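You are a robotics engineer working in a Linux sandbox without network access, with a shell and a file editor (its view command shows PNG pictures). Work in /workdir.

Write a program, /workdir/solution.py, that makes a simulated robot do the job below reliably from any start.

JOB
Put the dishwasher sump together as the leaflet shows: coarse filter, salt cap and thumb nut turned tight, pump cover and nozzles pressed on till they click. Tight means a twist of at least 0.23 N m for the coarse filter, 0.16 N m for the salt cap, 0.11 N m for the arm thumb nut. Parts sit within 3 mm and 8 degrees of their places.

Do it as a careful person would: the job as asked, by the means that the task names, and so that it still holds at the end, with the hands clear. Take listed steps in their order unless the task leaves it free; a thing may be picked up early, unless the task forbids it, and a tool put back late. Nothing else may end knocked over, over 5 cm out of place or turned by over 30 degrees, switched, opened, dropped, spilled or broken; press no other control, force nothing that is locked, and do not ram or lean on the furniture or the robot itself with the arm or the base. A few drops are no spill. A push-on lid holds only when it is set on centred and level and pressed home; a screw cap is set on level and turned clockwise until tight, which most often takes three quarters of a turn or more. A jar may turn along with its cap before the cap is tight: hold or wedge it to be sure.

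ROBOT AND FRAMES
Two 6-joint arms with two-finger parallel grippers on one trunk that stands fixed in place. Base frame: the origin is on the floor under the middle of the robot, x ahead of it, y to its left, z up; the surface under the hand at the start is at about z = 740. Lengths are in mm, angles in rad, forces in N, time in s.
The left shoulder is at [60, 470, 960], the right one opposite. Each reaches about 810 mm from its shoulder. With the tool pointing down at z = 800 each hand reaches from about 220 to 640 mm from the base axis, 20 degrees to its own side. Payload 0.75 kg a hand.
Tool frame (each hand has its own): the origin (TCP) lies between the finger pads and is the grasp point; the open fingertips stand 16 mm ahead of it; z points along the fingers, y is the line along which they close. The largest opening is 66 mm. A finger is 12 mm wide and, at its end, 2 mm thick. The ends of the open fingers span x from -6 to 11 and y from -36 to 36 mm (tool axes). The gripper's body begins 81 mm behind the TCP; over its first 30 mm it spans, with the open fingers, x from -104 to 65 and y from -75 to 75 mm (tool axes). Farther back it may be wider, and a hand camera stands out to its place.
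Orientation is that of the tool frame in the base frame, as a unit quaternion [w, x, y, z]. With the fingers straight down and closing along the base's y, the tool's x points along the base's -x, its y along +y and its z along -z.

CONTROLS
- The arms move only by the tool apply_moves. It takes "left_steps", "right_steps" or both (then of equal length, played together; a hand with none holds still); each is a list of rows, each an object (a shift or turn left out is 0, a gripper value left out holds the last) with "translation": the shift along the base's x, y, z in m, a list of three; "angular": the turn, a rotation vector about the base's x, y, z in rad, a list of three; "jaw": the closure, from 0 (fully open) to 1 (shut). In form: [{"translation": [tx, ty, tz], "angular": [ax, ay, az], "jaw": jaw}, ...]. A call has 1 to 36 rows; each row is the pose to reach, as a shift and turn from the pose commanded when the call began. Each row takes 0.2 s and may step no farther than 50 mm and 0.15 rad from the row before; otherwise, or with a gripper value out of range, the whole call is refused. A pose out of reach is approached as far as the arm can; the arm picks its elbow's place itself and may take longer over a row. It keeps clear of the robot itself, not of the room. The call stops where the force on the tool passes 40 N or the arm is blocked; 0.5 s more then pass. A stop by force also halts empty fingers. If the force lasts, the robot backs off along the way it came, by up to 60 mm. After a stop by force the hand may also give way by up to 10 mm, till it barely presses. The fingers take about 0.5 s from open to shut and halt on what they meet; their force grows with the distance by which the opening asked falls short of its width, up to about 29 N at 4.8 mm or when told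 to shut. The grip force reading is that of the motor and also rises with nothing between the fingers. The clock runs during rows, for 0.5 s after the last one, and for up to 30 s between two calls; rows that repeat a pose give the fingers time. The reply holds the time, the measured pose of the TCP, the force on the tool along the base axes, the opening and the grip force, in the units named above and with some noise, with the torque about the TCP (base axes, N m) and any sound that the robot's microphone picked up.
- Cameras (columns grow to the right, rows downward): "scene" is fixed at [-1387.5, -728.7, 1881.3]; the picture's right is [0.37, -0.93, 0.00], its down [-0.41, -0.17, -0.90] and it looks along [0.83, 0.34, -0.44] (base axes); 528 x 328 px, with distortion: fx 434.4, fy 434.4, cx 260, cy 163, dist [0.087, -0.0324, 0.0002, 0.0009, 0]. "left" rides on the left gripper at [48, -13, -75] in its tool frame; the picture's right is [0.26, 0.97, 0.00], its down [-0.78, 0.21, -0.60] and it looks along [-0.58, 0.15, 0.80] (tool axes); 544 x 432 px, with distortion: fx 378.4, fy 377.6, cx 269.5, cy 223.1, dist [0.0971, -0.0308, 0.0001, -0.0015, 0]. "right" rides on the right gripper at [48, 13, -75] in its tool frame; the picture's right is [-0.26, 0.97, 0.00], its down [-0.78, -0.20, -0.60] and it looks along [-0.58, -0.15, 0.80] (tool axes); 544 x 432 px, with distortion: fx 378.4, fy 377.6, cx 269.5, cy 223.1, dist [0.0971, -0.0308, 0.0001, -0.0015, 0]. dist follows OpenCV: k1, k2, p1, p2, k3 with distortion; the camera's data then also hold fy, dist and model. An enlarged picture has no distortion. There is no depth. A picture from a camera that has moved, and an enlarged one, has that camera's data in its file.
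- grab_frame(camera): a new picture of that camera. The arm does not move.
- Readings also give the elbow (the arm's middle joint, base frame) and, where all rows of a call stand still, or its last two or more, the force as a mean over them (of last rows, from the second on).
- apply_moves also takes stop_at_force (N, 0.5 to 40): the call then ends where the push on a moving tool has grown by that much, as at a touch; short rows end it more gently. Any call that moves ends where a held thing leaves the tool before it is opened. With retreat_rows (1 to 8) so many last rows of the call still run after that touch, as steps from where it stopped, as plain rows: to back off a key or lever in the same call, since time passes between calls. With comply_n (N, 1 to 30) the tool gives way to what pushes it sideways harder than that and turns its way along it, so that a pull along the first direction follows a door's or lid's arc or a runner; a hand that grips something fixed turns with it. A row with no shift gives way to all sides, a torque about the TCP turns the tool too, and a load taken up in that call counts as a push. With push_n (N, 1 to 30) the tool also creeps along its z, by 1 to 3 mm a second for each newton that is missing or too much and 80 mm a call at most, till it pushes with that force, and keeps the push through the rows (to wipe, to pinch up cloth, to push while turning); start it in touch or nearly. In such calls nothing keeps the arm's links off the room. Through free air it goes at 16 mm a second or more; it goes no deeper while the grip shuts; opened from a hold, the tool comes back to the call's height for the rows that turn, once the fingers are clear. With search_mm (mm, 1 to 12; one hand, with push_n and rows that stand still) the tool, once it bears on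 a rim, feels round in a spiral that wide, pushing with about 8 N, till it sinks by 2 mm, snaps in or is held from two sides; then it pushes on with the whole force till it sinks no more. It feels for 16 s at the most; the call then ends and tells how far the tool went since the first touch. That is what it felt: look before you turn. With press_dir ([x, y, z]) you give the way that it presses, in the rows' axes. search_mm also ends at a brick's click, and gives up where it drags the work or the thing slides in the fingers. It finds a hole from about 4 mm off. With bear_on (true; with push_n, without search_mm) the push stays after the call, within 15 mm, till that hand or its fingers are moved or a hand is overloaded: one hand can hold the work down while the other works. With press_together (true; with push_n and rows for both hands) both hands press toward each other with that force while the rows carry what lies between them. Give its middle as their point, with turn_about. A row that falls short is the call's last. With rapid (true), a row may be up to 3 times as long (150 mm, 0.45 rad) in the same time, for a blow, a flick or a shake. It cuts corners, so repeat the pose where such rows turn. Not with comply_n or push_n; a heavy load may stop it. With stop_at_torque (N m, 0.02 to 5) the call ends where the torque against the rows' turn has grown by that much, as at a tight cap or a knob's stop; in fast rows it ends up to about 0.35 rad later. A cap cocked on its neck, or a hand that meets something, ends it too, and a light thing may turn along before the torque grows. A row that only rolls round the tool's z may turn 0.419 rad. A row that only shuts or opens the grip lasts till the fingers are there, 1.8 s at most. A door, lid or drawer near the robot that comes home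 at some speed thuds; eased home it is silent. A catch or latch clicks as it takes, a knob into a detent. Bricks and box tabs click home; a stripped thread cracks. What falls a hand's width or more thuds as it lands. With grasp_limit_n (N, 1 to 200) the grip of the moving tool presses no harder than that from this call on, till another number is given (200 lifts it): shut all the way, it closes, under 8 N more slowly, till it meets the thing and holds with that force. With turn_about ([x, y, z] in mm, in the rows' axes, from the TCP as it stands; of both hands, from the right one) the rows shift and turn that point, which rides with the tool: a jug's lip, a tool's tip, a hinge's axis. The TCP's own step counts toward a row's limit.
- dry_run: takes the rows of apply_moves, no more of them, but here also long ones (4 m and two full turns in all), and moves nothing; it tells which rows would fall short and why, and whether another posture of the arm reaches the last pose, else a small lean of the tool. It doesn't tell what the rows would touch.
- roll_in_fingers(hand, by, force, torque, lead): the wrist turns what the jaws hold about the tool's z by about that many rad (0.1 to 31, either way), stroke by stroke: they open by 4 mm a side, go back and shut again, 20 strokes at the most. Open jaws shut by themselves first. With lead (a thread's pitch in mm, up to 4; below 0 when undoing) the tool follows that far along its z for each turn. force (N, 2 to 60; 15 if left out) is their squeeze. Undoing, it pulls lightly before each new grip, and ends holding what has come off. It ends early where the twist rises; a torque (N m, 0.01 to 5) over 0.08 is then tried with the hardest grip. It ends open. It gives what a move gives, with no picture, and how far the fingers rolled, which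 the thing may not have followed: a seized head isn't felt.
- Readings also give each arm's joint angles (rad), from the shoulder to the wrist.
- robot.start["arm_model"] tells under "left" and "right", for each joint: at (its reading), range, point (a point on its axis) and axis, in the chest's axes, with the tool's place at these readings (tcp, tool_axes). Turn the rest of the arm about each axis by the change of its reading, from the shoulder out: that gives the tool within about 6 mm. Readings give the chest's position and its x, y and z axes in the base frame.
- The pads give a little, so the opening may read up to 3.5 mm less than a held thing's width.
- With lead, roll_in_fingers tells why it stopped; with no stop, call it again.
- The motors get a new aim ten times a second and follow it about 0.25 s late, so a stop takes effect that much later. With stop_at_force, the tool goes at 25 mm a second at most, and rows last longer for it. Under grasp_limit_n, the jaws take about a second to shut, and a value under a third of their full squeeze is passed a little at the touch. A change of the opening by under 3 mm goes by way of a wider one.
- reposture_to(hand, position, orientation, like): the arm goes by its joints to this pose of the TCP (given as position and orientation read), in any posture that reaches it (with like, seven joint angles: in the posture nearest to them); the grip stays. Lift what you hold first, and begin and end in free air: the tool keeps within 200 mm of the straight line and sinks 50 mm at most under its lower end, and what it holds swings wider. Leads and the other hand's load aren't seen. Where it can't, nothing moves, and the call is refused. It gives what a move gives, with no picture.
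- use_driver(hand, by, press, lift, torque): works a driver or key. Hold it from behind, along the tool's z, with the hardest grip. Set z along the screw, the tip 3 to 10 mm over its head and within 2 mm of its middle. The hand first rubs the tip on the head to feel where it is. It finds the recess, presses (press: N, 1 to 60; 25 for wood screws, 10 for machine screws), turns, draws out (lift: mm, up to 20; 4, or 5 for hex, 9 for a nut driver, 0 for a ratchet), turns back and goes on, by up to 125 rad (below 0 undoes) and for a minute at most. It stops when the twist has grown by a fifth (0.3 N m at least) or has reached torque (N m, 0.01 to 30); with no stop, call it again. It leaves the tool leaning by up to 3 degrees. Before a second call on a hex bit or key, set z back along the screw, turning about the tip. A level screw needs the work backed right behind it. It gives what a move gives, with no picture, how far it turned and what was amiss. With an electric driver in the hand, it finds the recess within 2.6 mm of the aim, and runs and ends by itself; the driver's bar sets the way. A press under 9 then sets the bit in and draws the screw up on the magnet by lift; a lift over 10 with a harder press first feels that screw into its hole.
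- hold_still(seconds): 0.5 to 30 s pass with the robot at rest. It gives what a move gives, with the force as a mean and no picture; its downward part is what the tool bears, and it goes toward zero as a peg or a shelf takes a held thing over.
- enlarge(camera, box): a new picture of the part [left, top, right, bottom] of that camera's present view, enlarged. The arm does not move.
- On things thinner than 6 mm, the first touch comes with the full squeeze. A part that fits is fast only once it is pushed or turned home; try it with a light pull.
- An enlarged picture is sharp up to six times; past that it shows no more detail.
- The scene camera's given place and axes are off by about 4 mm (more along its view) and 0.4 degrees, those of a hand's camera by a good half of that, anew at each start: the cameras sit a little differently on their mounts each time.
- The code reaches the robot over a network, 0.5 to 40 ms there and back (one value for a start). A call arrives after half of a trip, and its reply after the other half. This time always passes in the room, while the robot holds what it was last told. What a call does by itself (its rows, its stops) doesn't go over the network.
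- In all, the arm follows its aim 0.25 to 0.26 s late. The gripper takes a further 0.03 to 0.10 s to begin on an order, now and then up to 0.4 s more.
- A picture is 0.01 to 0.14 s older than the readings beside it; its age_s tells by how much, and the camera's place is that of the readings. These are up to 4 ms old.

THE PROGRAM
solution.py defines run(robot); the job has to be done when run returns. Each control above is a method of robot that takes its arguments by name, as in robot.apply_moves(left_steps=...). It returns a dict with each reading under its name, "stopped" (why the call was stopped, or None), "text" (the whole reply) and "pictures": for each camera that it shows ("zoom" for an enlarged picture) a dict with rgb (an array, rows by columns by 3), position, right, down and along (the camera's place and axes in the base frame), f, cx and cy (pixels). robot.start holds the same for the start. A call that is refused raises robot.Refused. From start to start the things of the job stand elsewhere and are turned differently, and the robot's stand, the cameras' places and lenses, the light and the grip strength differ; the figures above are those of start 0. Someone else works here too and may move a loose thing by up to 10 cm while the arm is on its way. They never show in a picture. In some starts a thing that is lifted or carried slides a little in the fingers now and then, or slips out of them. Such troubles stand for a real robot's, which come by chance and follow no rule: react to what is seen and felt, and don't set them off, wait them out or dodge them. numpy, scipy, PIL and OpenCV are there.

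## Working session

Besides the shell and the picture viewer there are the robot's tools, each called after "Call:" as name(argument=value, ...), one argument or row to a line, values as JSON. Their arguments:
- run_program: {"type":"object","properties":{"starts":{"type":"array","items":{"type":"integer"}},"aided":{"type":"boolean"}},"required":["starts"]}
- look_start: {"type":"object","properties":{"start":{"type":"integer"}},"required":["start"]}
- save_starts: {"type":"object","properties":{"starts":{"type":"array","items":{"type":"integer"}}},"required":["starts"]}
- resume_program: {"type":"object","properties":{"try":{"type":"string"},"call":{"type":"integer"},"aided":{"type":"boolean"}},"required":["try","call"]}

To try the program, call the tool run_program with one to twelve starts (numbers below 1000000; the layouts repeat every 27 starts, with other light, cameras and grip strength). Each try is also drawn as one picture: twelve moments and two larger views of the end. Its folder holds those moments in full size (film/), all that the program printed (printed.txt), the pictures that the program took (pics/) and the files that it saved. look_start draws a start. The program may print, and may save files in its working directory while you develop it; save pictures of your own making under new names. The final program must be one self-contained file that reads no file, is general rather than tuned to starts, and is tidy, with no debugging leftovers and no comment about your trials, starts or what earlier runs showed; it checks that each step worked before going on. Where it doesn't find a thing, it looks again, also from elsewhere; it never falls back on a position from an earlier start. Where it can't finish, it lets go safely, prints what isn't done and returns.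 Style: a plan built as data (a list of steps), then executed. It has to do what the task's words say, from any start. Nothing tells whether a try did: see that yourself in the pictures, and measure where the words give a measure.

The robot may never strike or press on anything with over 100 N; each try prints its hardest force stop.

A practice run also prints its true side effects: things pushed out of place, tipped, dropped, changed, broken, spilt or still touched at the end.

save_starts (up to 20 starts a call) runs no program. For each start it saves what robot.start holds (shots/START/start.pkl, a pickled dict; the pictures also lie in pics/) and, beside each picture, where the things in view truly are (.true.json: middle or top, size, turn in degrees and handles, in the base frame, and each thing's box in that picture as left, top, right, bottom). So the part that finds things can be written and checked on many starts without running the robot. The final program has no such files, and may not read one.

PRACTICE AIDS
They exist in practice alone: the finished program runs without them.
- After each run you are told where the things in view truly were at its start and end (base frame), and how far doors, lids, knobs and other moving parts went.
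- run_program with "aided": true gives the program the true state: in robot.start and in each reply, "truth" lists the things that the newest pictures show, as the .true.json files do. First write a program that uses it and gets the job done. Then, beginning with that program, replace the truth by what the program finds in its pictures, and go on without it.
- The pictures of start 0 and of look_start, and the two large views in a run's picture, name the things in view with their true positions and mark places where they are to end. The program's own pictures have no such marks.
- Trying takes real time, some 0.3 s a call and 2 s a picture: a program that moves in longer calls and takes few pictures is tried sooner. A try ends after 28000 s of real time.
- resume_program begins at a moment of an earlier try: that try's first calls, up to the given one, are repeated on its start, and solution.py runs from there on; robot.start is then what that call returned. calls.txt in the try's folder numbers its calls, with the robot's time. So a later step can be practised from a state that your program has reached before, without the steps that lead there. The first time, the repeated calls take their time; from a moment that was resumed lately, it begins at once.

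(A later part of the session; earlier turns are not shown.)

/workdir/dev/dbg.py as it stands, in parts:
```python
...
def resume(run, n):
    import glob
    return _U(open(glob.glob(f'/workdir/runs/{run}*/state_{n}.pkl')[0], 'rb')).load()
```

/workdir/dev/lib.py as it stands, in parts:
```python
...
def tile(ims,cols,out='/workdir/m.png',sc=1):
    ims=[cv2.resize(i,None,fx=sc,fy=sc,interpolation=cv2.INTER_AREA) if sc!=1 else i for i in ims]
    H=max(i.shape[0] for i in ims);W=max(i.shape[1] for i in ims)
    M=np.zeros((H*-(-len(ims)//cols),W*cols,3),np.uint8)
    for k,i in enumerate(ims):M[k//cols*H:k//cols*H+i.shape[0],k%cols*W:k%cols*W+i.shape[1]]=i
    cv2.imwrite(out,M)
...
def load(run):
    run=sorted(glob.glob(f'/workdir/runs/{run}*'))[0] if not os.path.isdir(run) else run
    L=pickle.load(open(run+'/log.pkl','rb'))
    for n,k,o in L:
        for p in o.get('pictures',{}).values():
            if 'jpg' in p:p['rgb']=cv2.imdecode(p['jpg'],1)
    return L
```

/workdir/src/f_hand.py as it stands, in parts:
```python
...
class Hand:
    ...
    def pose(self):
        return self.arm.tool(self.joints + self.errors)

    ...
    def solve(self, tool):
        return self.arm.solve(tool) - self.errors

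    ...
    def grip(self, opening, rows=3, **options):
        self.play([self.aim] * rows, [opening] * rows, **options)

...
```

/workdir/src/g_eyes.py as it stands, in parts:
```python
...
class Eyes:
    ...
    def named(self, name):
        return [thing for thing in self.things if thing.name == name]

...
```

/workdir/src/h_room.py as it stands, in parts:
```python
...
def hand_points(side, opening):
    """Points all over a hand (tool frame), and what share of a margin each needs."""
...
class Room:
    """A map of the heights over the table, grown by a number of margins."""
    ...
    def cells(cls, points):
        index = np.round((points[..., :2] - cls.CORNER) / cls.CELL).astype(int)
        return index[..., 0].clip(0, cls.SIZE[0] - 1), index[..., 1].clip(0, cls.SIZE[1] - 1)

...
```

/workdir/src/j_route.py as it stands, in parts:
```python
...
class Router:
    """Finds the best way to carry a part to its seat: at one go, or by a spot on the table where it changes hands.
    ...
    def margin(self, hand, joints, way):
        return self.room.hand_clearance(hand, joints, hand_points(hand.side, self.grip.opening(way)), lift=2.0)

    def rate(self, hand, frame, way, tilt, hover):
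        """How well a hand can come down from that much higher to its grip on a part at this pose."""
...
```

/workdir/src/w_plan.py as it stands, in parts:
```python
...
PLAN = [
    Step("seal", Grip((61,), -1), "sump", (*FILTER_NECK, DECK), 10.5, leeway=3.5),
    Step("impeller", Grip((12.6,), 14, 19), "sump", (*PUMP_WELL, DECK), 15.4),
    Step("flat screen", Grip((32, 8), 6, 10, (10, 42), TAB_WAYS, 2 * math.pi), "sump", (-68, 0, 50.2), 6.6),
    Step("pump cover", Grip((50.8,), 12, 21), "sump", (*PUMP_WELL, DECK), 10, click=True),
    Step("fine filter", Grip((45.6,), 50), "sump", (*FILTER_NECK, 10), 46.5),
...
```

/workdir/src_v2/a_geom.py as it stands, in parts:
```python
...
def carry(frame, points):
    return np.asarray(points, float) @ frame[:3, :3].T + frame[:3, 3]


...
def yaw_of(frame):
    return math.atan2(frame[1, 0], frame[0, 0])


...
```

```bash
cd /workdir && cat dev/dbg.py dev/z0.py dev/views.py dev/z2.py dev/ed.py dev/t.sh dev/vv.py dev/lib.py dev/off.py dev/c1.py
```

```text
import pickle, time as _time
_T0 = _time.time(); _PICS = []
def _draw(pic, things, scale=1.5):
    im = cv2.resize(np.clip(pic.rgb, 0, 255).astype(np.uint8)[:, :, ::-1], None, fx=scale, fy=scale, interpolation=cv2.INTER_CUBIC)
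    for k, (sh, fr) in enumerate(things):
        o = Outline(pic, sh, fr, [t for j, t in enumerate(things) if j != k], spacing=4)
        if len(o.points):
            for u in (o.pixels() + .5) * scale - .5: cv2.circle(im, tuple(np.round(u * 8).astype(int)), 5, (0, 0, 255) if k else (255, 0, 255), -1, cv2.LINE_AA, 3)
    return im
_LOG = []
def say(*a):
    line = ' '.join(np.array2string(x, precision=2, suppress_small=True, max_line_width=300) if isinstance(x, np.ndarray) else f'{x:.2f}' if isinstance(x, float) else str(x) for x in a)
    _LOG.append(f'[{len(_REC.log) - 1}] ' + line)
def deg(t): return np.asarray(t) * [1, 1, 1, 57.3, 57.3, 57.3]
def trace(tag, **k):
    if tag == 'sight':
        fit, hand, thing = k['fit'], k['hand'], k['thing']
        say('sight', hand.side, thing.name, k['seen'], fit.share, fit.count, 'f', int(k['picture'].focal[0]), 'sur', int(k['surprise']), deg(twist_of(thing.frame)))
        _REC.log[-1][2].setdefault('fits', []).append((thing.name, fit.frame, inverse(hand.camera.frame), hand.width))
    elif tag == 'truth':
        for t in _REC.log[-1][2].get('truth', []):
            if TRUE_NAMES.get(t['name'], t['name']) in (k['thing'].name, 'sump', 'spray arm'): say('truth', t['name'], t['centre'], t['foot_top_z'], t['yaw'], t['tilt'])
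    elif 'leg' in k: l = k['leg']; say(tag, k['thing'].name, l.hand.side, 'merit', l.merit, 'tilt,way,yaw', np.degrees([l.tilt, l.way, l.yaw]), None if l.spot is None else l.spot[:2, 3])
    elif tag == 'fingers': say('fingers', k['hand'].side, k['fit'].share)
    elif tag == 'travel': say('travel', k['hand'].side, k['level'], 'miss', k['hand'].pose()[:3, 3] - k['tool'][:3, 3])
    else: say(tag, *[y for n, x in k.items() for y in (n, x.side if isinstance(x, Hand) else x.name if isinstance(x, Thing) else x)])
class Recorder:
    def __init__(s, robot):
        global _REC
        s._r, s.start, s.Refused, s.log = robot, robot.start, robot.Refused, [('start', {}, robot.start)]; _REC = s
    def __getattr__(s, name):
        if name.startswith('__'): raise AttributeError(name)
        def call(**kw):
            out = getattr(s._r, name)(**kw); s.log.append((name, kw, dict(out)))
            if 'left_width' in out:
                for line in out['text'].split('\n'):
                    if not line.startswith(('time', 'left_', 'right_', 'left joints', 'right joints', 'chest', 'head pan', 'stops so', 'stopped in', 'heard: snap')): say('TEXT', line)
            if out.get('stopped'): say('STOPPED', out['stopped'])
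            return out
        return call
    def save(s):
        for n, k, o in s.log:
            for p in o.get('pictures', {}).values():
                if n != 'start': p['jpg'] = cv2.imencode('.png', np.asarray(p.pop('rgb')))[1]
        pickle.dump(s.log, open('log.pkl', 'wb')); open('trace.txt', 'w').write('\n'.join(_LOG) + '\n')
TRUE_NAMES = {'dishwasher sump': 'sump', 'sump seal': 'seal', 'pump impeller': 'impeller', 'arm thumb nut': 'thumb nut'}
def from_truth(cell, truth):
    for t in truth:
        name = TRUE_NAMES.get(t['name'], t['name']); c = np.array([*t['centre'][:2], t['foot_top_z'][0] - 740])
        if name in SHAPES:
            if not any(x.name == name and ('nozzle' not in name or math.dist(x.frame[:3, 3], c) < 20) for x in cell.eyes.things):
                cell.eyes.things.append(Thing(cell.world, name, cell.eyes.table, pose(c, yaw=math.radians(t['yaw'])), [4, 4, 0.05, 0.001, 0.001, 0.03]))
        else:
            g = np.mgrid[-.5:.5:60j, -.5:.5:60j, :1].reshape(3, -1).T * t['size']; p = carry(pose(c, yaw=math.radians(t['yaw'])), g)
            np.maximum.at(cell.fixed, Room.cells(p), np.float32(t['foot_top_z'][1]))

class _P(pickle.Pickler):
    def persistent_id(s, o):
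        if isinstance(o, Recorder): return 'robot'
        if isinstance(o, type) and o.__module__ == Cell.__module__: return o.__name__
class _U(pickle.Unpickler):
    def persistent_load(s, k): return _REC if k == 'robot' else globals()[k]
def keep(obj, tag=''):
    n = len(_REC.log) - 1; say('KEEP', tag)
    with open(f'state_{n}.pkl', 'wb') as f: _P(f, 2).dump(obj)
def resume(run, n):
    import glob
    return _U(open(glob.glob(f'/workdir/runs/{run}*/state_{n}.pkl')[0], 'rb')).load()

def aim_camera(hand, target, azimuth, pitch, distance, roll=0.0):
    for k in range(12):
        axes = turn(UP * azimuth) @ turn((0, -pitch - .05 * k, 0)) @ DOWN @ turn(UP * roll)
        cam = pose(axes=axes) @ hand.camera.frame
        tool = pose(np.array(target) - distance * cam[:3, :3] @ unit(np.array([0, -0.25, 1.0])) - cam[:3, 3], axes)
        if hand.reaches(tool): break
    return tool

class AidedFinder:
    def __init__(s, c): s.c = c
    def survey(s):
        c = s.c; from_truth(c, c.robot.start['truth']); sump, = c.eyes.named('sump'); truths = []
        fixed = c.fixed.copy(); c.fixed[:] = TABLE + 125
        for hand in c.hands: c.eyes.sight_fingers(hand, hand.whole)
        for hand in c.hands[::-1]:
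            side = (1, np.sign(hand.arm.shoulder[1]), 1)
            for eye, t in VIEWS:
                c.travel(hand, c.overlook(hand, np.multiply(eye, side), np.multiply((*t, TABLE), side)), 2); p = hand.look()
                truths += c.robot.log[-1][2]['truth']; c.robot.log[-1][2]['survey'] = (hand.side, hand.joints, hand.width)
                if c.eyes.measure(hand, p, sump).count > 150: c.eyes.sight(hand, p, sump, enough=0.62)
        c.fixed = fixed; from_truth(c, truths)
        for hand in c.hands: say(hand.side, np.degrees(hand.errors))
    def seek(s, name, near=None):
        c = s.c; n = len(c.eyes.named(name))
        for p in ([near] if near is not None else []) + [(400, 150, 740), (400, -150, 740), (650, 100, 740), (650, -100, 740)]:
            hand = c.hands[int(p[1] < 0)]; p = np.array([*p[:2], 740.])
            c.travel(hand, c.vantage(hand, p, 300, math.atan2(*(p - hand.arm.shoulder)[1::-1]))); hand.look()
            from_truth(c, [t for t in c.robot.log[-1][2]['truth'] if t['name'].endswith(name) and t['foot_top_z'][0] < 752 and t['tilt'] < 10])
            say('seek', name, [(t['centre'], t['tilt']) for t in c.robot.log[-1][2]['truth'] if t['name'].endswith(name)])
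            if len(c.eyes.named(name)) > n: return
        raise Trouble('not found ' + name)

def run(robot):
    r = Recorder(robot)
    try:
        c = Cell(r); finder = AidedFinder(c); finder.survey(); job = Job(c, finder)
        job.draw_near(); job.fetch()
        for k, step in enumerate(PLAN):
            keep((job, k), step.part)
            ok = job.attempt(job.fit, step, tries=3); say('RESULT', step.part, ok)
            if not ok: print('failed', step.part); break
        for hand in c.hands: c.park(hand)
    except Exception:
        import traceback; say(traceback.format_exc()); print(traceback.format_exc()[-300:])
    r.save()
VIEWS = [((330, 170, 1130), (500, 20)), ((290, 40, 1100), (340, 30)), ((370, 110, 1110), (280, 130)), ((260, 300, 1110), (340, 250)),
         ((390, 330, 1120), (270, 300)), ((330, 500, 1110), (330, 340)), ((440, 490, 1110), (480, 300)),
         ((560, 400, 1110), (620, 280)), ((420, 240, 1140), (520, 380)), ((560, 130, 1110), (640, 40)), ((480, 300, 1060), (560, 20))]
def run(robot):
    r = Recorder(robot)
    for k in range(3):
        o = r.grab_frame(camera='left'); print([(t['centre'], t['tilt']) for t in o['truth'] if 'orange' in t['name']][:1])
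        o = r.hold_still(seconds=0.5); print('thud' in o['text'])
    r.save()
def sub(path, old, new):
    s=open(path).read(); assert s.count(old)==1,(path,old[:60],s.count(old)); open(path,'w').write(s.replace(old,new))
def between(path, a, b, new):
    s=open(path).read(); i=s.index(a); j=s.index(b,i) if b else len(s); open(path,'w').write(s[:i]+new+s[j:])
#!/bin/bash
# t.sh run pattern [width]
grep -E "$2" /workdir/runs/$1/trace.txt | grep -v "head pan" | sed -E 's/ +/ /g; s/\[ /[/g; s/ \]/]/g' | cut -c1-${3:-170}
# vv.py run:idx,idx run:idx ... [-n] [-sX] [-cN]
exec(open('/workdir/dev/lib.py').read())
a=sys.argv[1:];sc=float(([x[2:] for x in a if x.startswith('-s')]+[1])[0]);cols=int(([x[2:] for x in a if x.startswith('-c')]+[3])[0]);ims=[]
for spec in a:
    if spec[0]=='-':continue
    run,idx=spec.split(':');L=load('/workdir/runs/'+run)
    for i in map(int,idx.split(',')):
        o=L[i][2];d=list(o['pictures'].values())[0];p=Picture(d);im=cv2.resize(np.ascontiguousarray(np.asarray(d['rgb'])[:,:,::-1]),None,fx=sc,fy=sc,interpolation=cv2.INTER_CUBIC if sc>=1 else cv2.INTER_AREA)
        if '-n' not in a:
            for name,F,own,w in o.get('fits',[]): im=draw(p,[(SHAPES[name],F)],[(finger_shape(w),own),(knuckle_shape(w),own)],scale=sc,img=im)
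        cv2.putText(im,f'{run[-2:]}:{i}',(4,16),0,.55,(0,255,255),2);ims.append(im)
tile(ims,min(cols,len(ims)))
import sys,pickle,json,glob,os,time
for f in sorted(glob.glob('/workdir/src/[a-w]_*.py')):
    exec(compile(open(f).read(),f,'exec'))
np.set_printoptions(suppress=True,linewidth=200,precision=2)
def draw(pic,things,others=(),scale=2,img=None,crop=None):
    im=cv2.resize(np.clip(pic.rgb,0,255).astype(np.uint8)[:,:,::-1],None,fx=scale,fy=scale,interpolation=cv2.INTER_CUBIC) if img is None else img
    for k,(sh,fr) in enumerate(things):
        o=Outline(pic,sh,fr,list(others)+[t for j,t in enumerate(things) if j!=k],spacing=6/scale)
        if not len(o.points):continue
        for u,kn in zip((o.pixels()+.5)*scale-.5,o.known):
            cv2.circle(im,tuple(np.round(u*8).astype(int)),5,[(0,0,255),(255,0,255),(0,200,0),(255,128,0)][k%4] if kn else (0,200,255),-1,cv2.LINE_AA,3)
    return im
def tile(ims,cols,out='/workdir/m.png',sc=1):
    ims=[cv2.resize(i,None,fx=sc,fy=sc,interpolation=cv2.INTER_AREA) if sc!=1 else i for i in ims]
    H=max(i.shape[0] for i in ims);W=max(i.shape[1] for i in ims)
    M=np.zeros((H*-(-len(ims)//cols),W*cols,3),np.uint8)
    for k,i in enumerate(ims):M[k//cols*H:k//cols*H+i.shape[0],k%cols*W:k%cols*W+i.shape[1]]=i
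    cv2.imwrite(out,M)
def bundle(make,par,free,pics,frames,others=None,reaches=(10,8,6,4,3,3),spread=(30,30,30,.2,.2,.2),psig=3.0,verbose=True):
    """joint fit of shape parameters and one pose per picture"""
    par=dict(par);frames=list(frames);n=len(free)
    for reach in reaches:
        sh=make(**par);shs=[make(**{**par,k:par[k]+1e-3}) for k in free];data=[]
        for j,(p,F) in enumerate(zip(pics,frames)):
            o=Outline(p,sh,F,others[j] if others else ());eye=inverse(F)[:3,3];base=o.pixels();J=[]
            full=len(sh.edges(eye,o.step)[0])
            for s2 in shs:
                P=s2.edges(eye,o.step)[0]
                if len(P)!=full: J.append(np.zeros(len(base)));continue
                d=((p.project(carry(F,P[o.index]))-base)*o.normals).sum(1)/1e-3
                d[np.abs(d)>200]=0;J.append(d)
            data.append((np.array(J).T.reshape(len(base),n),o.slopes(),*o.crossings(reach)))
        x=np.zeros(n+6*len(pics))
        for slack in np.geomspace(reach*.7,max(.8,reach/5),6):
            H=np.diag(np.r_[np.full(n,1/psig**2),np.tile(1/np.square(spread),len(pics))]);g=np.zeros(len(x));res=[]
            for j,(A,B,st,of) in enumerate(data):
                idx=np.r_[np.arange(n),n+6*j+np.arange(6)];J=np.c_[A,B]
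                f,m=match(st,of,J@x[idx],slack)
                H[np.ix_(idx,idx)]+=J.T@(J*m[:,None]);g[idx]+=J.T@(m*f)
                res.append(np.mean((np.abs(f-J@x[idx])<1.2)&(m>.12)))
            x=np.linalg.solve(H,g)
        for i,k in enumerate(free):par[k]+=x[i]
        frames=[F@nudge(x[n+6*j:n+6*j+6]) for j,F in enumerate(frames)]
    sd=np.sqrt(np.diag(np.linalg.inv(H)))
    if verbose:
        print('share',np.round(res,2));print(', '.join(f'{k}={par[k]:.2f}({sd[i]:.2f})' for i,k in enumerate(free)))
    return par,frames

def match(strength, offsets, expected, slack):
    """For each edge the likeliest crossing near the expected offset: its offset and its weight."""
    merit = np.tanh(strength / 10) * np.exp(-0.5 * ((offsets - expected[:, None]) / slack) ** 2)
    rows, best = np.arange(len(merit)), merit.argmax(1)
    return offsets[rows, best], merit[rows, best]



def trace(*a,**k):pass
def load(run):
    run=sorted(glob.glob(f'/workdir/runs/{run}*'))[0] if not os.path.isdir(run) else run
    L=pickle.load(open(run+'/log.pkl','rb'))
    for n,k,o in L:
        for p in o.get('pictures',{}).values():
            if 'jpg' in p:p['rgb']=cv2.imdecode(p['jpg'],1)
    return L
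# offline route check over layouts
exec(open('/workdir/dev/lib.py').read())
_t=trace;exec(open('/workdir/dev/dbg.py').read().split('class _P')[0]);trace=_t
def truth(s):
    th={}
    for c in ['scene','left','right']:
        for t in json.load(open(f'/workdir/shots/{s}/pics/000_{c}.true.json'))['things']:th[(t['name'],tuple(t['centre']))]=t
    return list(th.values())
class Fake:
    def __init__(s,n): s.start=pickle.load(open(f'/workdir/shots/{n}/start.pkl','rb'))
    def reposture_to(s,**k): return s.start
def make(n):
    c=Cell(Fake(n));from_truth(c,truth(n));return c
LAY=pickle.load(open('/workdir/dev/layouts.pkl','rb'));truth=lambda s:LAY[s%27]
def best_pick(c,t,grip):
    r=Router(c,t,grip);R=r.ratings(t.pose(),25,0);h=max(R,key=lambda h:R[h].max());i,j=np.unravel_index(R[h].argmax(),R[h].shape)
    if not np.isfinite(R[h].max()):return -999,h.side[0],0,-99
    tool=t.pose()@grip.tool(grip.ways[j],TILTS[i])
    return R[h].max(),h.side[0],round(np.degrees(TILTS[i])),r.room.hand_clearance(h,h.solve(tool),r.clouds[h],2.0)
exec(open('/workdir/dev/off.py').read())
def flat(c,th,F): th.put(c.eyes.table,inverse(c.eyes.table.frame)@F,np.zeros(6))
for n in map(int,sys.argv[1:]):
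    c=make(n);out=[];t0=time.time();job=Job(c,None);L=lambda leg:f'{leg.hand.side[0].upper()}{np.degrees(leg.tilt):.0f}'
    def drag(th,g,leg,sh): flat(c,th,shifted(th.pose(),sh));out.append(f'DRAG{sh[:2].round()}{L(leg)}')
    def move(th,g,leg): flat(c,th,leg.spot@pose(yaw=leg.yaw));out.append(f'[{th.name[:4]} {L(leg)} {leg.merit:.0f}]')
    job.skills.drag=drag;job.move=move;job.draw_near();job.fetch();t1=time.time()
    for st in PLAN:
        cands=job.loose(st.part)
        if not cands: continue
        base,=c.eyes.named(st.base);txt=''
        for k in range(3):
            o=[]
            for t in cands:r=Router(c.hands,c.room(t),st.grip);o.append((r.first_leg(t,r.seat_ratings(base.pose()@pose(st.seat),st.entry)),t))
            leg,th=max(o,key=lambda x:x[0].merit);txt+=L(leg)
            if k==0:m=leg.merit
            if leg.spot is None: th.put(base,pose(st.seat,yaw=leg.yaw),np.zeros(6));job.fitted[st]=th;break
            flat(c,th,leg.spot@pose(yaw=leg.yaw))
        if st.twist:
            b=Router(c.hands,c.room(th),st.grip).best_stroke(th.pose());txt+=f'/{-np.degrees(b.yaw):.0f}' if b else '/none'
        if m<-24 or st.part=='flat screen' or st.twist and (not b or b.yaw>-1.2):out.append(f'{st.part[:4]} {txt}({m:.0f})'+(f'w{np.degrees(leg.way):.0f}' if st.part=='flat screen' else ''))
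    print(n,' '.join(out),f'{t1-t0:.0f}+{time.time()-t1:.0f}s',flush=True)
```

```bash
cd /workdir && ls runs | tail -12; dev/t.sh 030_start20 "route|TROUBLE|STOPPED|travel|lower|prospect|fetch|TEXT" | tail -40
```

```text
026_start22
026_start3
026_start4
026_start9
027_start12
028_start12
029_start12
030_start10
030_start20
030_start31
030_start39
030_start7
[62] travel right 832.01 miss [-0.42 -0.11 0.35]
[63] route seal left merit -23.73 tilt,way,yaw [36. 170. -120.] None
[64] travel right 905.80 miss [0.62 -0.22 1.19]
[65] travel left 795.91 miss [0.04 -1.38 -1.33]
[67] travel left 779.68 miss [-0.12 0.09 -2.42]
[69] lower miss [0.99 -0.66 -10.54]
[70] lower miss [1.1 -1.01 -0.44]
[71] lower miss [-0.33 0.46 0.65]
[76] travel left 863.93 miss [-0.9 0.99 -3.02]
[78] lower miss [1.14 -1.78 -10.7]
[79] lower miss [0.36 -0.22 -4.82]
[80] lower miss [-0.53 0.45 -2.36]
[81] lower miss [0.71 -1.38 4.69]
[92] travel left 832.88 miss [-0.75 0.58 -0.4]
[94] route impeller right merit -17.12 tilt,way,yaw [30. 80. 60.] None
[95] travel left 835.11 miss [0.45 -1.45 1.15]
[96] travel right 796.56 miss [-1.28 0.19 0.49]
[98] travel right 790.65 miss [1.75 1.73 8.22]
[99] lower miss [-2.62 -1.36 -27.29]
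[100] lower miss [-6.51 0.12 -27.43]
[101] lower miss [-7.13 -2.24 -27.11]
[102] STOPPED stopped in row 4 (right hand): the force on the tool passed its limit at 40 N (the readings are from after the stop); the commanded pose is now the measured
[103] TROUBLE what the fingers did not get down round the impeller
[105] route impeller right merit -17.25 tilt,way,yaw [30. 80. 60.] None
[106] travel right 796.66 miss [-0.88 0.32 -1.59]
[108] travel right 805.62 miss [0.08 0.06 5.76]
[109] lower miss [-0.39 0.22 -24.85]
[110] lower miss [-7.62 -1.27 -26.02]
[111] lower miss [-6.07 -0.97 -25.38]
[112] STOPPED stopped in row 4 (right hand): the force on the tool passed its limit at 40 N (the readings are from after the stop); the commanded pose is now the measured
[113] TROUBLE what the fingers did not get down round the impeller
[115] route impeller right merit -17.20 tilt,way,yaw [30. 80. 60.] None
[116] travel right 796.69 miss [-1.12 -0.35 -1.8]
[118] travel right 805.61 miss [0.22 -0.9 5.56]
[119] lower miss [-0.21 1.18 -24.61]
[120] lower miss [-8.36 -1.91 -26.73]
[121] lower miss [-6.13 -1.28 -25.34]
[122] STOPPED stopped in row 4 (right hand): the force on the tool passed its limit at 40 N (the readings are from after the stop); the commanded pose is now the measured
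[123] TROUBLE what the fingers did not get down round the impeller
[126] travel right 829.06 miss [0.46 -0.58 1.18]
```

```bash
cd /workdir && dev/t.sh 030_start10 "." 200 | awk '/KEEP blue/{f=1} f' | grep -vE "enter|lower|sink" | head -90
```

```text
[885] KEEP blue nozzle
[885] route blue nozzle right merit -0.36 tilt,way,yaw [0. -110. 220.] None
[887] travel right 825.60 miss [0.93 0.42 -1.46]
[888] sight right blue nozzle True 0.83 415 f 1695 sur 0 [351.46 -220.48 0. 0. -0. 151.01]
[889] travel right 776.77 miss [1.26 1.59 -1.1]
[890] sight right blue nozzle True 0.77 413 f 1457 sur 26 [351.39 -220.07 0. 0. -0. 151.01]
[894] shut hand right thing blue nozzle width 15.00 expected 16 miss [-0.7 0.44 -0.24]
[896] sight right blue nozzle True 0.67 446 f 1530 sur 0 [3.81 0.02 18.48 146.98 103.1 0.97]
[896] held thing blue nozzle change [-0.05 0.02 0.33 0.06 -0.18 -0.]
[897] travel right 826.55 miss [1.09 -0.82 -0.72]
[898] sight right sump True 0.94 33 f 378 sur 0 [512.66 -186.78 0.12 0.01 0.31 -90.49]
[898] sight right spray arm True 0.57 293 f 378 sur 0 [9.91 33.92 92.43 0.04 0.21 0.27]
[899] sight right blue nozzle True 0.75 446 f 1530 sur 0 [3.88 0.05 18.36 146.96 103.09 0.91]
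[913] travel right 885.01 miss [0.47 1.24 -1.48]
[914] sight right spray arm True 0.63 283 f 378 sur 118 [9.71 33.1 92.28 0.07 0.32 2.02]
[915] seated thing blue nozzle free 0.63 off [-0.24 -0.2 2.1 2.14 2.11 -0.04] home 0.62 felt True
[915] truth dishwasher sump [511.0, -184.0, 798.0] [740.0, 857.0] -91.00 0
[915] truth spray arm [544.0, -194.0, 842.0] [833.0, 852.0] -89.00 0
[915] truth blue nozzle [546.0, -253.0, 853.0] [845.0, 861.0] 130.00 3
[915] RESULT blue nozzle True
[915] KEEP blue nozzle
[915] route blue nozzle right merit -2.51 tilt,way,yaw [9. 0. 120.] None
[916] travel right 809.40 miss [3.21 2.24 0.54]
[917] sight right blue nozzle True 0.80 416 f 1696 sur 0 [394.79 -333.83 -0. 0. 0. 13.]
[918] travel right 777.90 miss [3.07 1.69 1.4]
[919] sight right blue nozzle True 0.79 410 f 1449 sur 6 [394.86 -333.68 -0. 0. 0. 13.]
[923] shut hand right thing blue nozzle width 15.00 expected 16 miss [0.28 0.74 0.7]
[925] sight right blue nozzle True 0.65 447 f 1542 sur 0 [4.02 0.06 18.67 -0.01 -172.03 -0.06]
[925] held thing blue nozzle change [0.58 0.07 0.05 -0.22 -0.04 -0.]
[926] travel right 871.91 miss [0.23 1.32 0.71]
[927] sight right sump True 1.00 14 f 378 sur 0 [512.64 -186.66 0.13 0.02 0.31 -90.47]
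[927] sight right spray arm True 0.81 213 f 378 sur 8 [9.66 33.12 91.94 0.04 0.18 1.74]
[928] sight right blue nozzle True 0.74 447 f 1542 sur 0 [4.05 0.06 18.66 -0.02 -172.03 -0.21]
[938] travel right 879.07 miss [0.1 0.39 0.47]
[939] sight right sump True 0.79 14 f 378 sur 0 [512.63 -186.67 0.13 0.01 0.31 -90.51]
[939] sight right spray arm True 0.81 240 f 378 sur 803 [10.41 33.85 91.86 0.12 0.14 6.25]
[940] sight right blue nozzle True 0.72 447 f 1542 sur 0 [4.07 0.06 18.65 -0.03 -172.04 -0.3]
[941] travel right 888.34 miss [1.24 0.58 -0.4]
[942] sight right sump True 1.00 13 f 378 sur 0 [512.64 -186.64 0.13 0.02 0.31 -90.5]
[942] sight right spray arm True 0.81 225 f 378 sur 1 [10.33 33.79 91.77 0.15 0.12 6.23]
[943] sight right blue nozzle True 0.72 447 f 1542 sur 0 [4.08 0.06 18.64 -0.03 -172.03 -0.37]
[955] travel right 878.82 miss [1.12 0.86 0.57]
[956] sight right sump True 0.62 13 f 378 sur 0 [512.63 -186.62 0.13 0.02 0.31 -90.5]
[956] sight right spray arm True 0.80 236 f 378 sur 876 [10.55 34.04 91.75 0.28 0.11 10.96]
[957] sight right blue nozzle True 0.71 447 f 1542 sur 0 [4.07 0.05 18.63 -0.04 -172.07 -0.39]
[958] travel right 888.18 miss [0.03 0.34 1.04]
[959] sight right sump True 1.00 21 f 378 sur 0 [512.62 -186.63 0.13 0.02 0.31 -90.49]
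[959] sight right spray arm True 0.74 224 f 378 sur 1 [10.55 33.95 91.7 0.32 0.11 10.99]
[960] sight right blue nozzle True 0.71 447 f 1542 sur 0 [4.06 0.05 18.62 -0.04 -172.1 -0.41]
[975] travel right 888.15 miss [1.08 0.99 0.76]
[976] sight right spray arm True 0.73 180 f 378 sur 134 [10.22 34.44 91.75 0.45 0.12 9.31]
[977] seated thing blue nozzle free 0.65 off [0.16 -0.2 1.87 -0.16 -0.03 -0.] home 0.65 felt True
[977] truth dishwasher sump [511.0, -184.0, 798.0] [740.0, 857.0] -91.00 0
[977] truth spray arm [545.0, -194.0, 842.0] [833.0, 852.0] -81.00 0
[977] truth blue nozzle [555.0, -253.0, 853.0] [846.0, 861.0] 139.00 1
[977] truth blue nozzle [536.0, -135.0, 853.0] [845.0, 860.0] 41.00 0
[977] RESULT blue nozzle True
[977] KEEP orange nozzle
[977] route orange nozzle right merit -1.01 tilt,way,yaw [3. 30. 70.] None
[978] travel right 812.22 miss [-0.72 0.78 -0.89]
[979] sight right orange nozzle True 0.87 391 f 1510 sur 0 [416.34 -14.87 0. 0. 0. 19.44]
[980] travel right 781.15 miss [1.32 1.71 0.01]
[981] sight right orange nozzle True 0.81 387 f 1310 sur 2 [416.42 -14.87 0.01 0. 0. 19.44]
[986] shut hand right thing orange nozzle width 15.00 expected 16 miss [-0.64 -0. -0.84]
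[988] sight right orange nozzle True 0.71 421 f 1351 sur 1 [4.5 0.04 19.7 46.13 -171.86 -0.04]
[988] held thing orange nozzle change [-0.41 -0.01 0.72 0.1 -0.25 -0.]
[989] travel right 888.90 miss [-0.28 0.15 0.39]
[990] sight right sump False 1.00 11 f 378 sur 0 [512.62 -186.67 0.11 0.01 0.31 -90.49]
[990] TROUBLE what the sump is not where it was
[994] travel right 805.85 miss [1.6 0.09 -0.83]
[995] sight right orange nozzle True 0.85 419 f 1342 sur 1 [4.64 0.07 19.5 46.13 -171.86 -0.03]
[1002] route orange nozzle right merit -0.43 tilt,way,yaw [0. -30. 120.] None
[1003] travel right 785.17 miss [0.12 0.42 -0.66]
[1004] sight right orange nozzle True 0.87 387 f 1510 sur 0 [296.27 -179.94 0. 0. -0. 80.18]
[1005] travel right 780.70 miss [1.06 2.35 0.03]
[1006] sight right orange nozzle True 0.78 383 f 1310 sur 6 [296.15 -180.06 0.01 0. -0. 80.18]
[1010] shut hand right thing orange nozzle width 15.00 expected 16 miss [0.19 0.38 0.34]
[1012] sight right orange nozzle True 0.77 419 f 1343 sur 2 [2.84 0.02 18.47 46.2 172.59 -0.16]
[1012] held thing orange nozzle change [0.13 -0.02 0.87 0.09 -0.09 -0.]
[1013] travel right 932.21 miss [0.36 -1.09 -0.95]
[1014] sight right sump False 1.00 9 f 378 sur 0 [512.61 -186.65 0.11 0.01 0.31 -90.49]
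[1014] TROUBLE what the sump is not where it was
[1016] travel right 924.40 miss [-0.13 2.03 0.19]
[1017] sight right orange nozzle True 0.74 419 f 1343 sur 0 [2.94 0.06 18.26 46.2 172.58 -0.17]
[1023] route orange nozzle right merit -0.44 tilt,way,yaw [0. -30. 120.] None
[1024] travel right 786.21 miss [1.17 2.57 0.19]
[1025] sight right orange nozzle True 0.85 387 f 1499 sur 0 [296.2 -59.08 0. 0. -0. 90.32]
[1026] travel right 780.73 miss [0.91 0.94 -0.26]
[1027] sight right orange nozzle True 0.75 387 f 1318 sur 24 [295.86 -58.85 0.01 0. -0. 90.32]
[1033] shut hand right thing orange nozzle width 15.00 expected 16 miss [0.27 0.04 0.54]
```

```bash
cd /workdir && python3 dev/vv.py 030_start20:97,99 030_start10:898,939,956,990 -c3 && echo ok; python3 - <<'E'
import pickle
L=pickle.load(open('/workdir/dev/layouts.pkl','rb'))
for t in L[20]:
    if t['centre'][1]<-150: print(t['name'],t['centre'],t['size'],t['foot_top_z'],t['yaw'])
E
```

```text
ok
pump impeller [739.0, -356.0, 753.0] [34.0, 32.0, 26.0] [740.0, 766.0] -86.0
bearing ring [677.0, -222.0, 744.0] [28.0, 27.0, 9.0] [740.0, 749.0] -160.0
coarse filter [671.0, -322.0, 773.0] [52.0, 52.0, 65.0] [740.0, 805.0] 88.0
pump cover [544.0, -286.0, 756.0] [51.0, 51.0, 32.0] [740.0, 772.0] -65.0
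salt cap [422.0, -297.0, 750.0] [57.0, 57.0, 19.0] [740.0, 759.0] 66.0
orange nozzle [516.0, -203.0, 749.0] [16.0, 16.0, 19.0] [740.0, 759.0] -147.0
```

View /workdir/m.png

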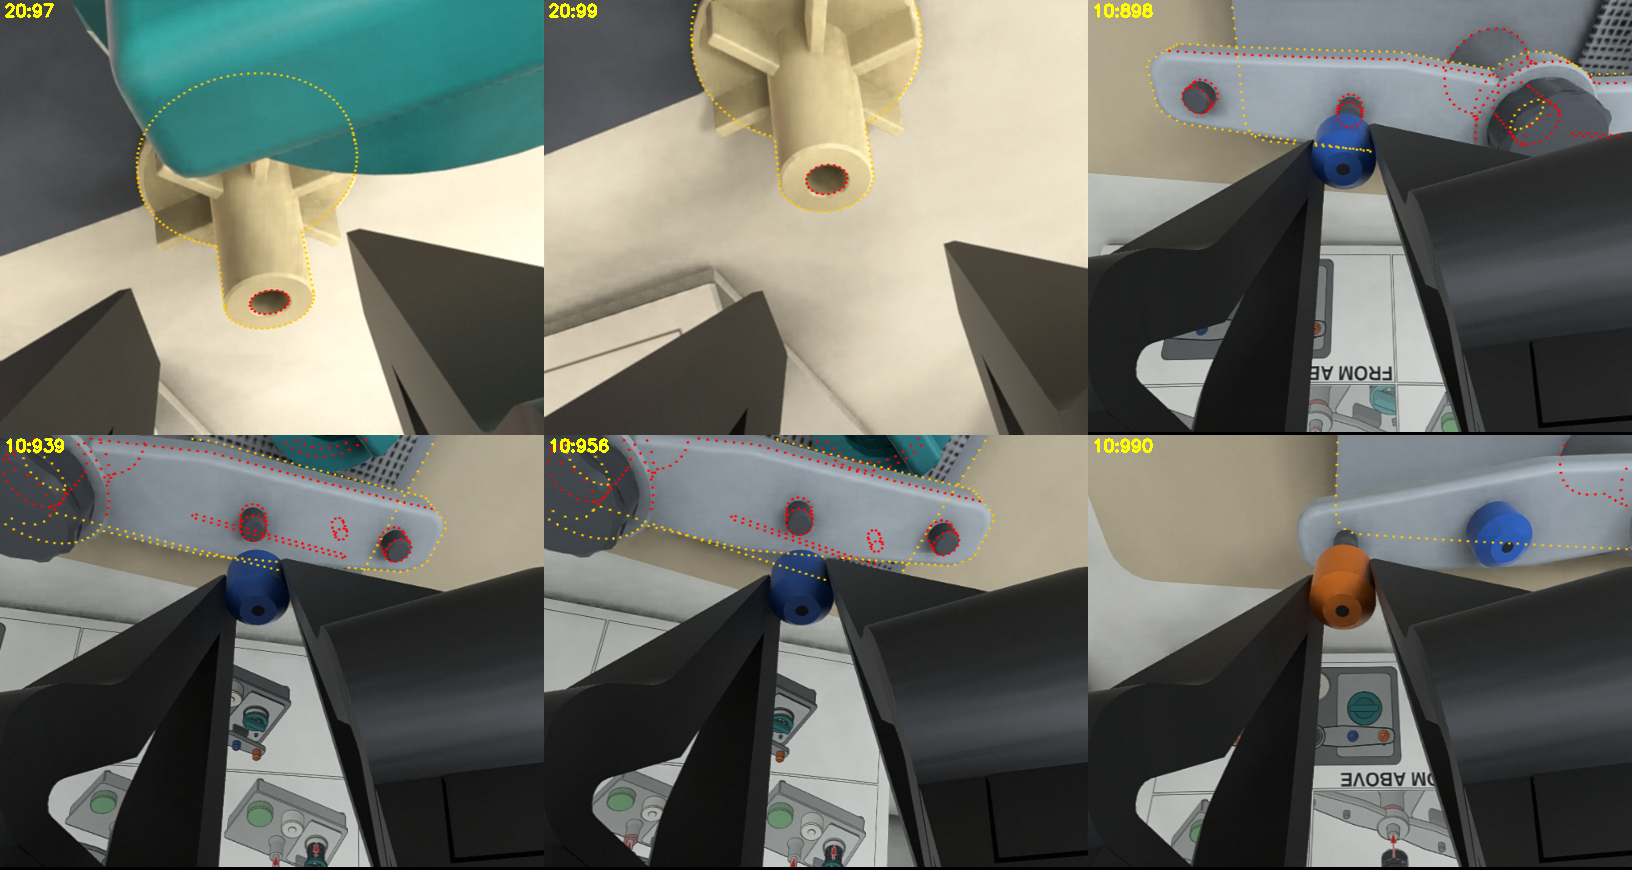

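```bash
cd /workdir && cat > /tmp/a.py <<'E'
exec(open('/workdir/dev/lib.py').read())
L=load('/workdir/runs/030_start20')
last=None
for i,(n,k,o) in enumerate(L):
    for t in o.get('truth',[]):
        if t['name']=='coarse filter' and t['centre']!=last: last=t['centre'];print(i,t['centre'],t['yaw'])
print(L[99][2]['right_position'],L[101][2]['right_position'],L[101][2]['right_wrist_force'],L[101][2]['right_ft_torque'])
E
python3 /tmp/a.py; ls runs/030_start20
```

```text
0 [671.0, -322.0, 773.0] 88.0
calls.txt
film
film.png
log.pkl
pics
printed.txt
solution.py
state_63.pkl
state_94.pkl
trace.txtTraceback (most recent call last):
  File "/tmp/a.py", line 7, in <module>
    print(L[99][2]['right_position'],L[101][2]['right_position'],L[101][2]['right_wrist_force'],L[101][2]['right_ft_torque'])
          ~~~~~~~~^^^^^^^^^^^^^^^^^^
KeyError: 'right_position'
```

```bash
cd /workdir && cat > /tmp/a.py <<'E'
exec(open('/workdir/dev/off.py').read())
exec(open('/workdir/dev/dbg.py').read().split('def aim_camera')[0]); _REC=type('R',(),{'log':[0]})()
exec(open('/workdir/dev/z0.py').read().split('def run')[0])
job,k=resume('030_start20',94)
c=job.cell
for t in c.eyes.things: print(t.name,t.pose()[:3,3],np.degrees(yaw_of(t.pose())).round())
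th,=c.eyes.named('impeller');st=PLAN[1]
room=c.room(th);r=Router(c.hands,room,st.grip);h=c.hands[1]
tool=th.pose()@st.grip.tool(math.radians(80),math.radians(30))
print(tool, r.margin(h,h.solve(tool),0), r.rate(h,th.pose(),math.radians(80),math.radians(30),25))
P,S=hand_points('right',25);P=carry(tool,P);i=np.argsort(P[:,2]-room.grown[0][Room.cells(P)])[:8];print(np.c_[P[i],room.grown[0][Room.cells(P[i])],hand_points('right',25)[0][i]])
L=load('/workdir/runs/030_start20')
for i in (98,100,101,102):print([L[i][2].get('right_'+k) for k in('position','wrist_force','ft_torque')])
E
python3 /tmp/a.py
```

```text
sump [600.21 -43.96 739.85] -94.0
seal [597.07  24.49 785.77] 145.0
flat screen [657.   152.   739.89] 110.0
fine filter [385.   204.   739.89] -26.0
impeller [ 739.   -356.    739.89] -86.0
bearing ring [ 677.   -222.    739.89] -160.0
spray arm [410.   -55.   739.89] -90.0
coarse filter [ 671.   -322.    739.89] 88.0
pump cover [ 544.   -286.    739.89] -65.0
salt cap [ 422.   -297.    739.89] 66.0
thumb nut [345.   -58.   739.89] -43.0
blue nozzle [ 503.   -131.    739.89] 179.0
orange nozzle [485.   106.   739.89] 28.0
blue nozzle [457.   -35.   739.89] -96.0
orange nozzle [ 516.   -203.    739.89] -147.0
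seal rest [468.   166.   739.89] -89.0
[[  -0.86    0.1     0.5   736.73]
 [   0.09    0.99   -0.05 -355.76]
 [  -0.5     0.     -0.87  771.64]
 [   0.      0.      0.      1.  ]] 11.0 -7.282705122561341
[[ 685.93 -334.84  798.95  791.09   32.     15.5   -50.  ]
 [ 688.54 -309.97  798.95  791.09   32.     40.5   -50.  ]
 [ 687.23 -322.4   798.95  791.09   32.     28.    -50.  ]
 [ 648.53 -313.31  799.27  791.09   66.     33.    -70.  ]
 [ 647.13 -326.57  799.27  791.09   66.     19.67  -70.  ]
 [ 738.48 -341.06  753.29  739.      9.     14.8    16.  ]
 [ 735.63 -368.21  753.29  739.      9.    -12.5    16.  ]
 [ 738.24 -343.35  753.29  739.      9.     12.5    16.  ]]
[[738.4, -353.8, 797.9], [-16.4, -3.4, 6.8], [-0.18, 0.04, 0.01]]
[[742.3, -355.3, 798.3], [-11.1, -1.0, 15.6], [-0.69, 0.91, -0.2]]
[[742.8, -353.0, 797.9], [3.5, 4.2, 23.3], [-1.2, 1.32, -0.29]]
[[742.1, -350.2, 798.4], [-4.5, -0.3, 1.8], [-0.24, 0.16, -0.04]]
```

```bash
cd /workdir && cat > /tmp/a.py <<'E'
exec(open('/workdir/dev/lib.py').read())
L=load('/workdir/runs/030_start20')
idx=[i for i,(n,k,o) in enumerate(L) if 'survey' in o];print(idx)
print(sorted({(t['name'],tuple(t['centre'])) for n,k,o in L for t in o.get('truth',[]) if t['centre'][1]<-380 or t['centre'][1]>380}))
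ims=[np.ascontiguousarray(np.asarray(list(L[i][2]['pictures'].values())[0]['rgb'])[:,:,::-1]) for i in idx[:11]]+[np.ascontiguousarray(np.asarray(L[0][2]['pictures']['scene']['rgb'])[:,:,::-1])]
tile(ims,4,sc=.85)
E
python3 /tmp/a.py
```

```text
[5, 7, 9, 11, 13, 15, 17, 19, 21, 23, 25, 28, 30, 32, 34, 36, 38, 40, 42, 44, 46, 48]
[('bottle teat', (415.0, -468.0, 758.0)), ('bottle teat', (415.0, -400.0, 758.0)), ('green baby bottle', (585.0, -405.0, 796.0)), ('pink baby bottle', (670.0, -413.0, 796.0)), ('pink baby bottle', (672.0, -421.0, 796.0)), ('pink baby bottle', (672.0, -419.0, 796.0)), ('pink baby bottle', (672.0, -417.0, 796.0)), ('pink baby bottle', (673.0, -418.0, 796.0)), ('pink baby bottle', (674.0, -419.0, 796.0)), ('pink baby bottle', (675.0, -417.0, 797.0)), ('pink baby bottle', (676.0, -419.0, 797.0)), ('pink baby bottle', (676.0, -417.0, 797.0)), ('pink baby bottle', (677.0, -419.0, 797.0)), ('pink baby bottle', (677.0, -419.0, 798.0)), ('pink baby bottle', (677.0, -414.0, 798.0)), ('pink baby bottle', (678.0, -415.0, 798.0)), ('pink baby bottle', (679.0, -414.0, 798.0)), ('upturned half bowl', (560.0, 485.0, 793.0)), ('yellow baby bottle', (500.0, -405.0, 796.0))]
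```

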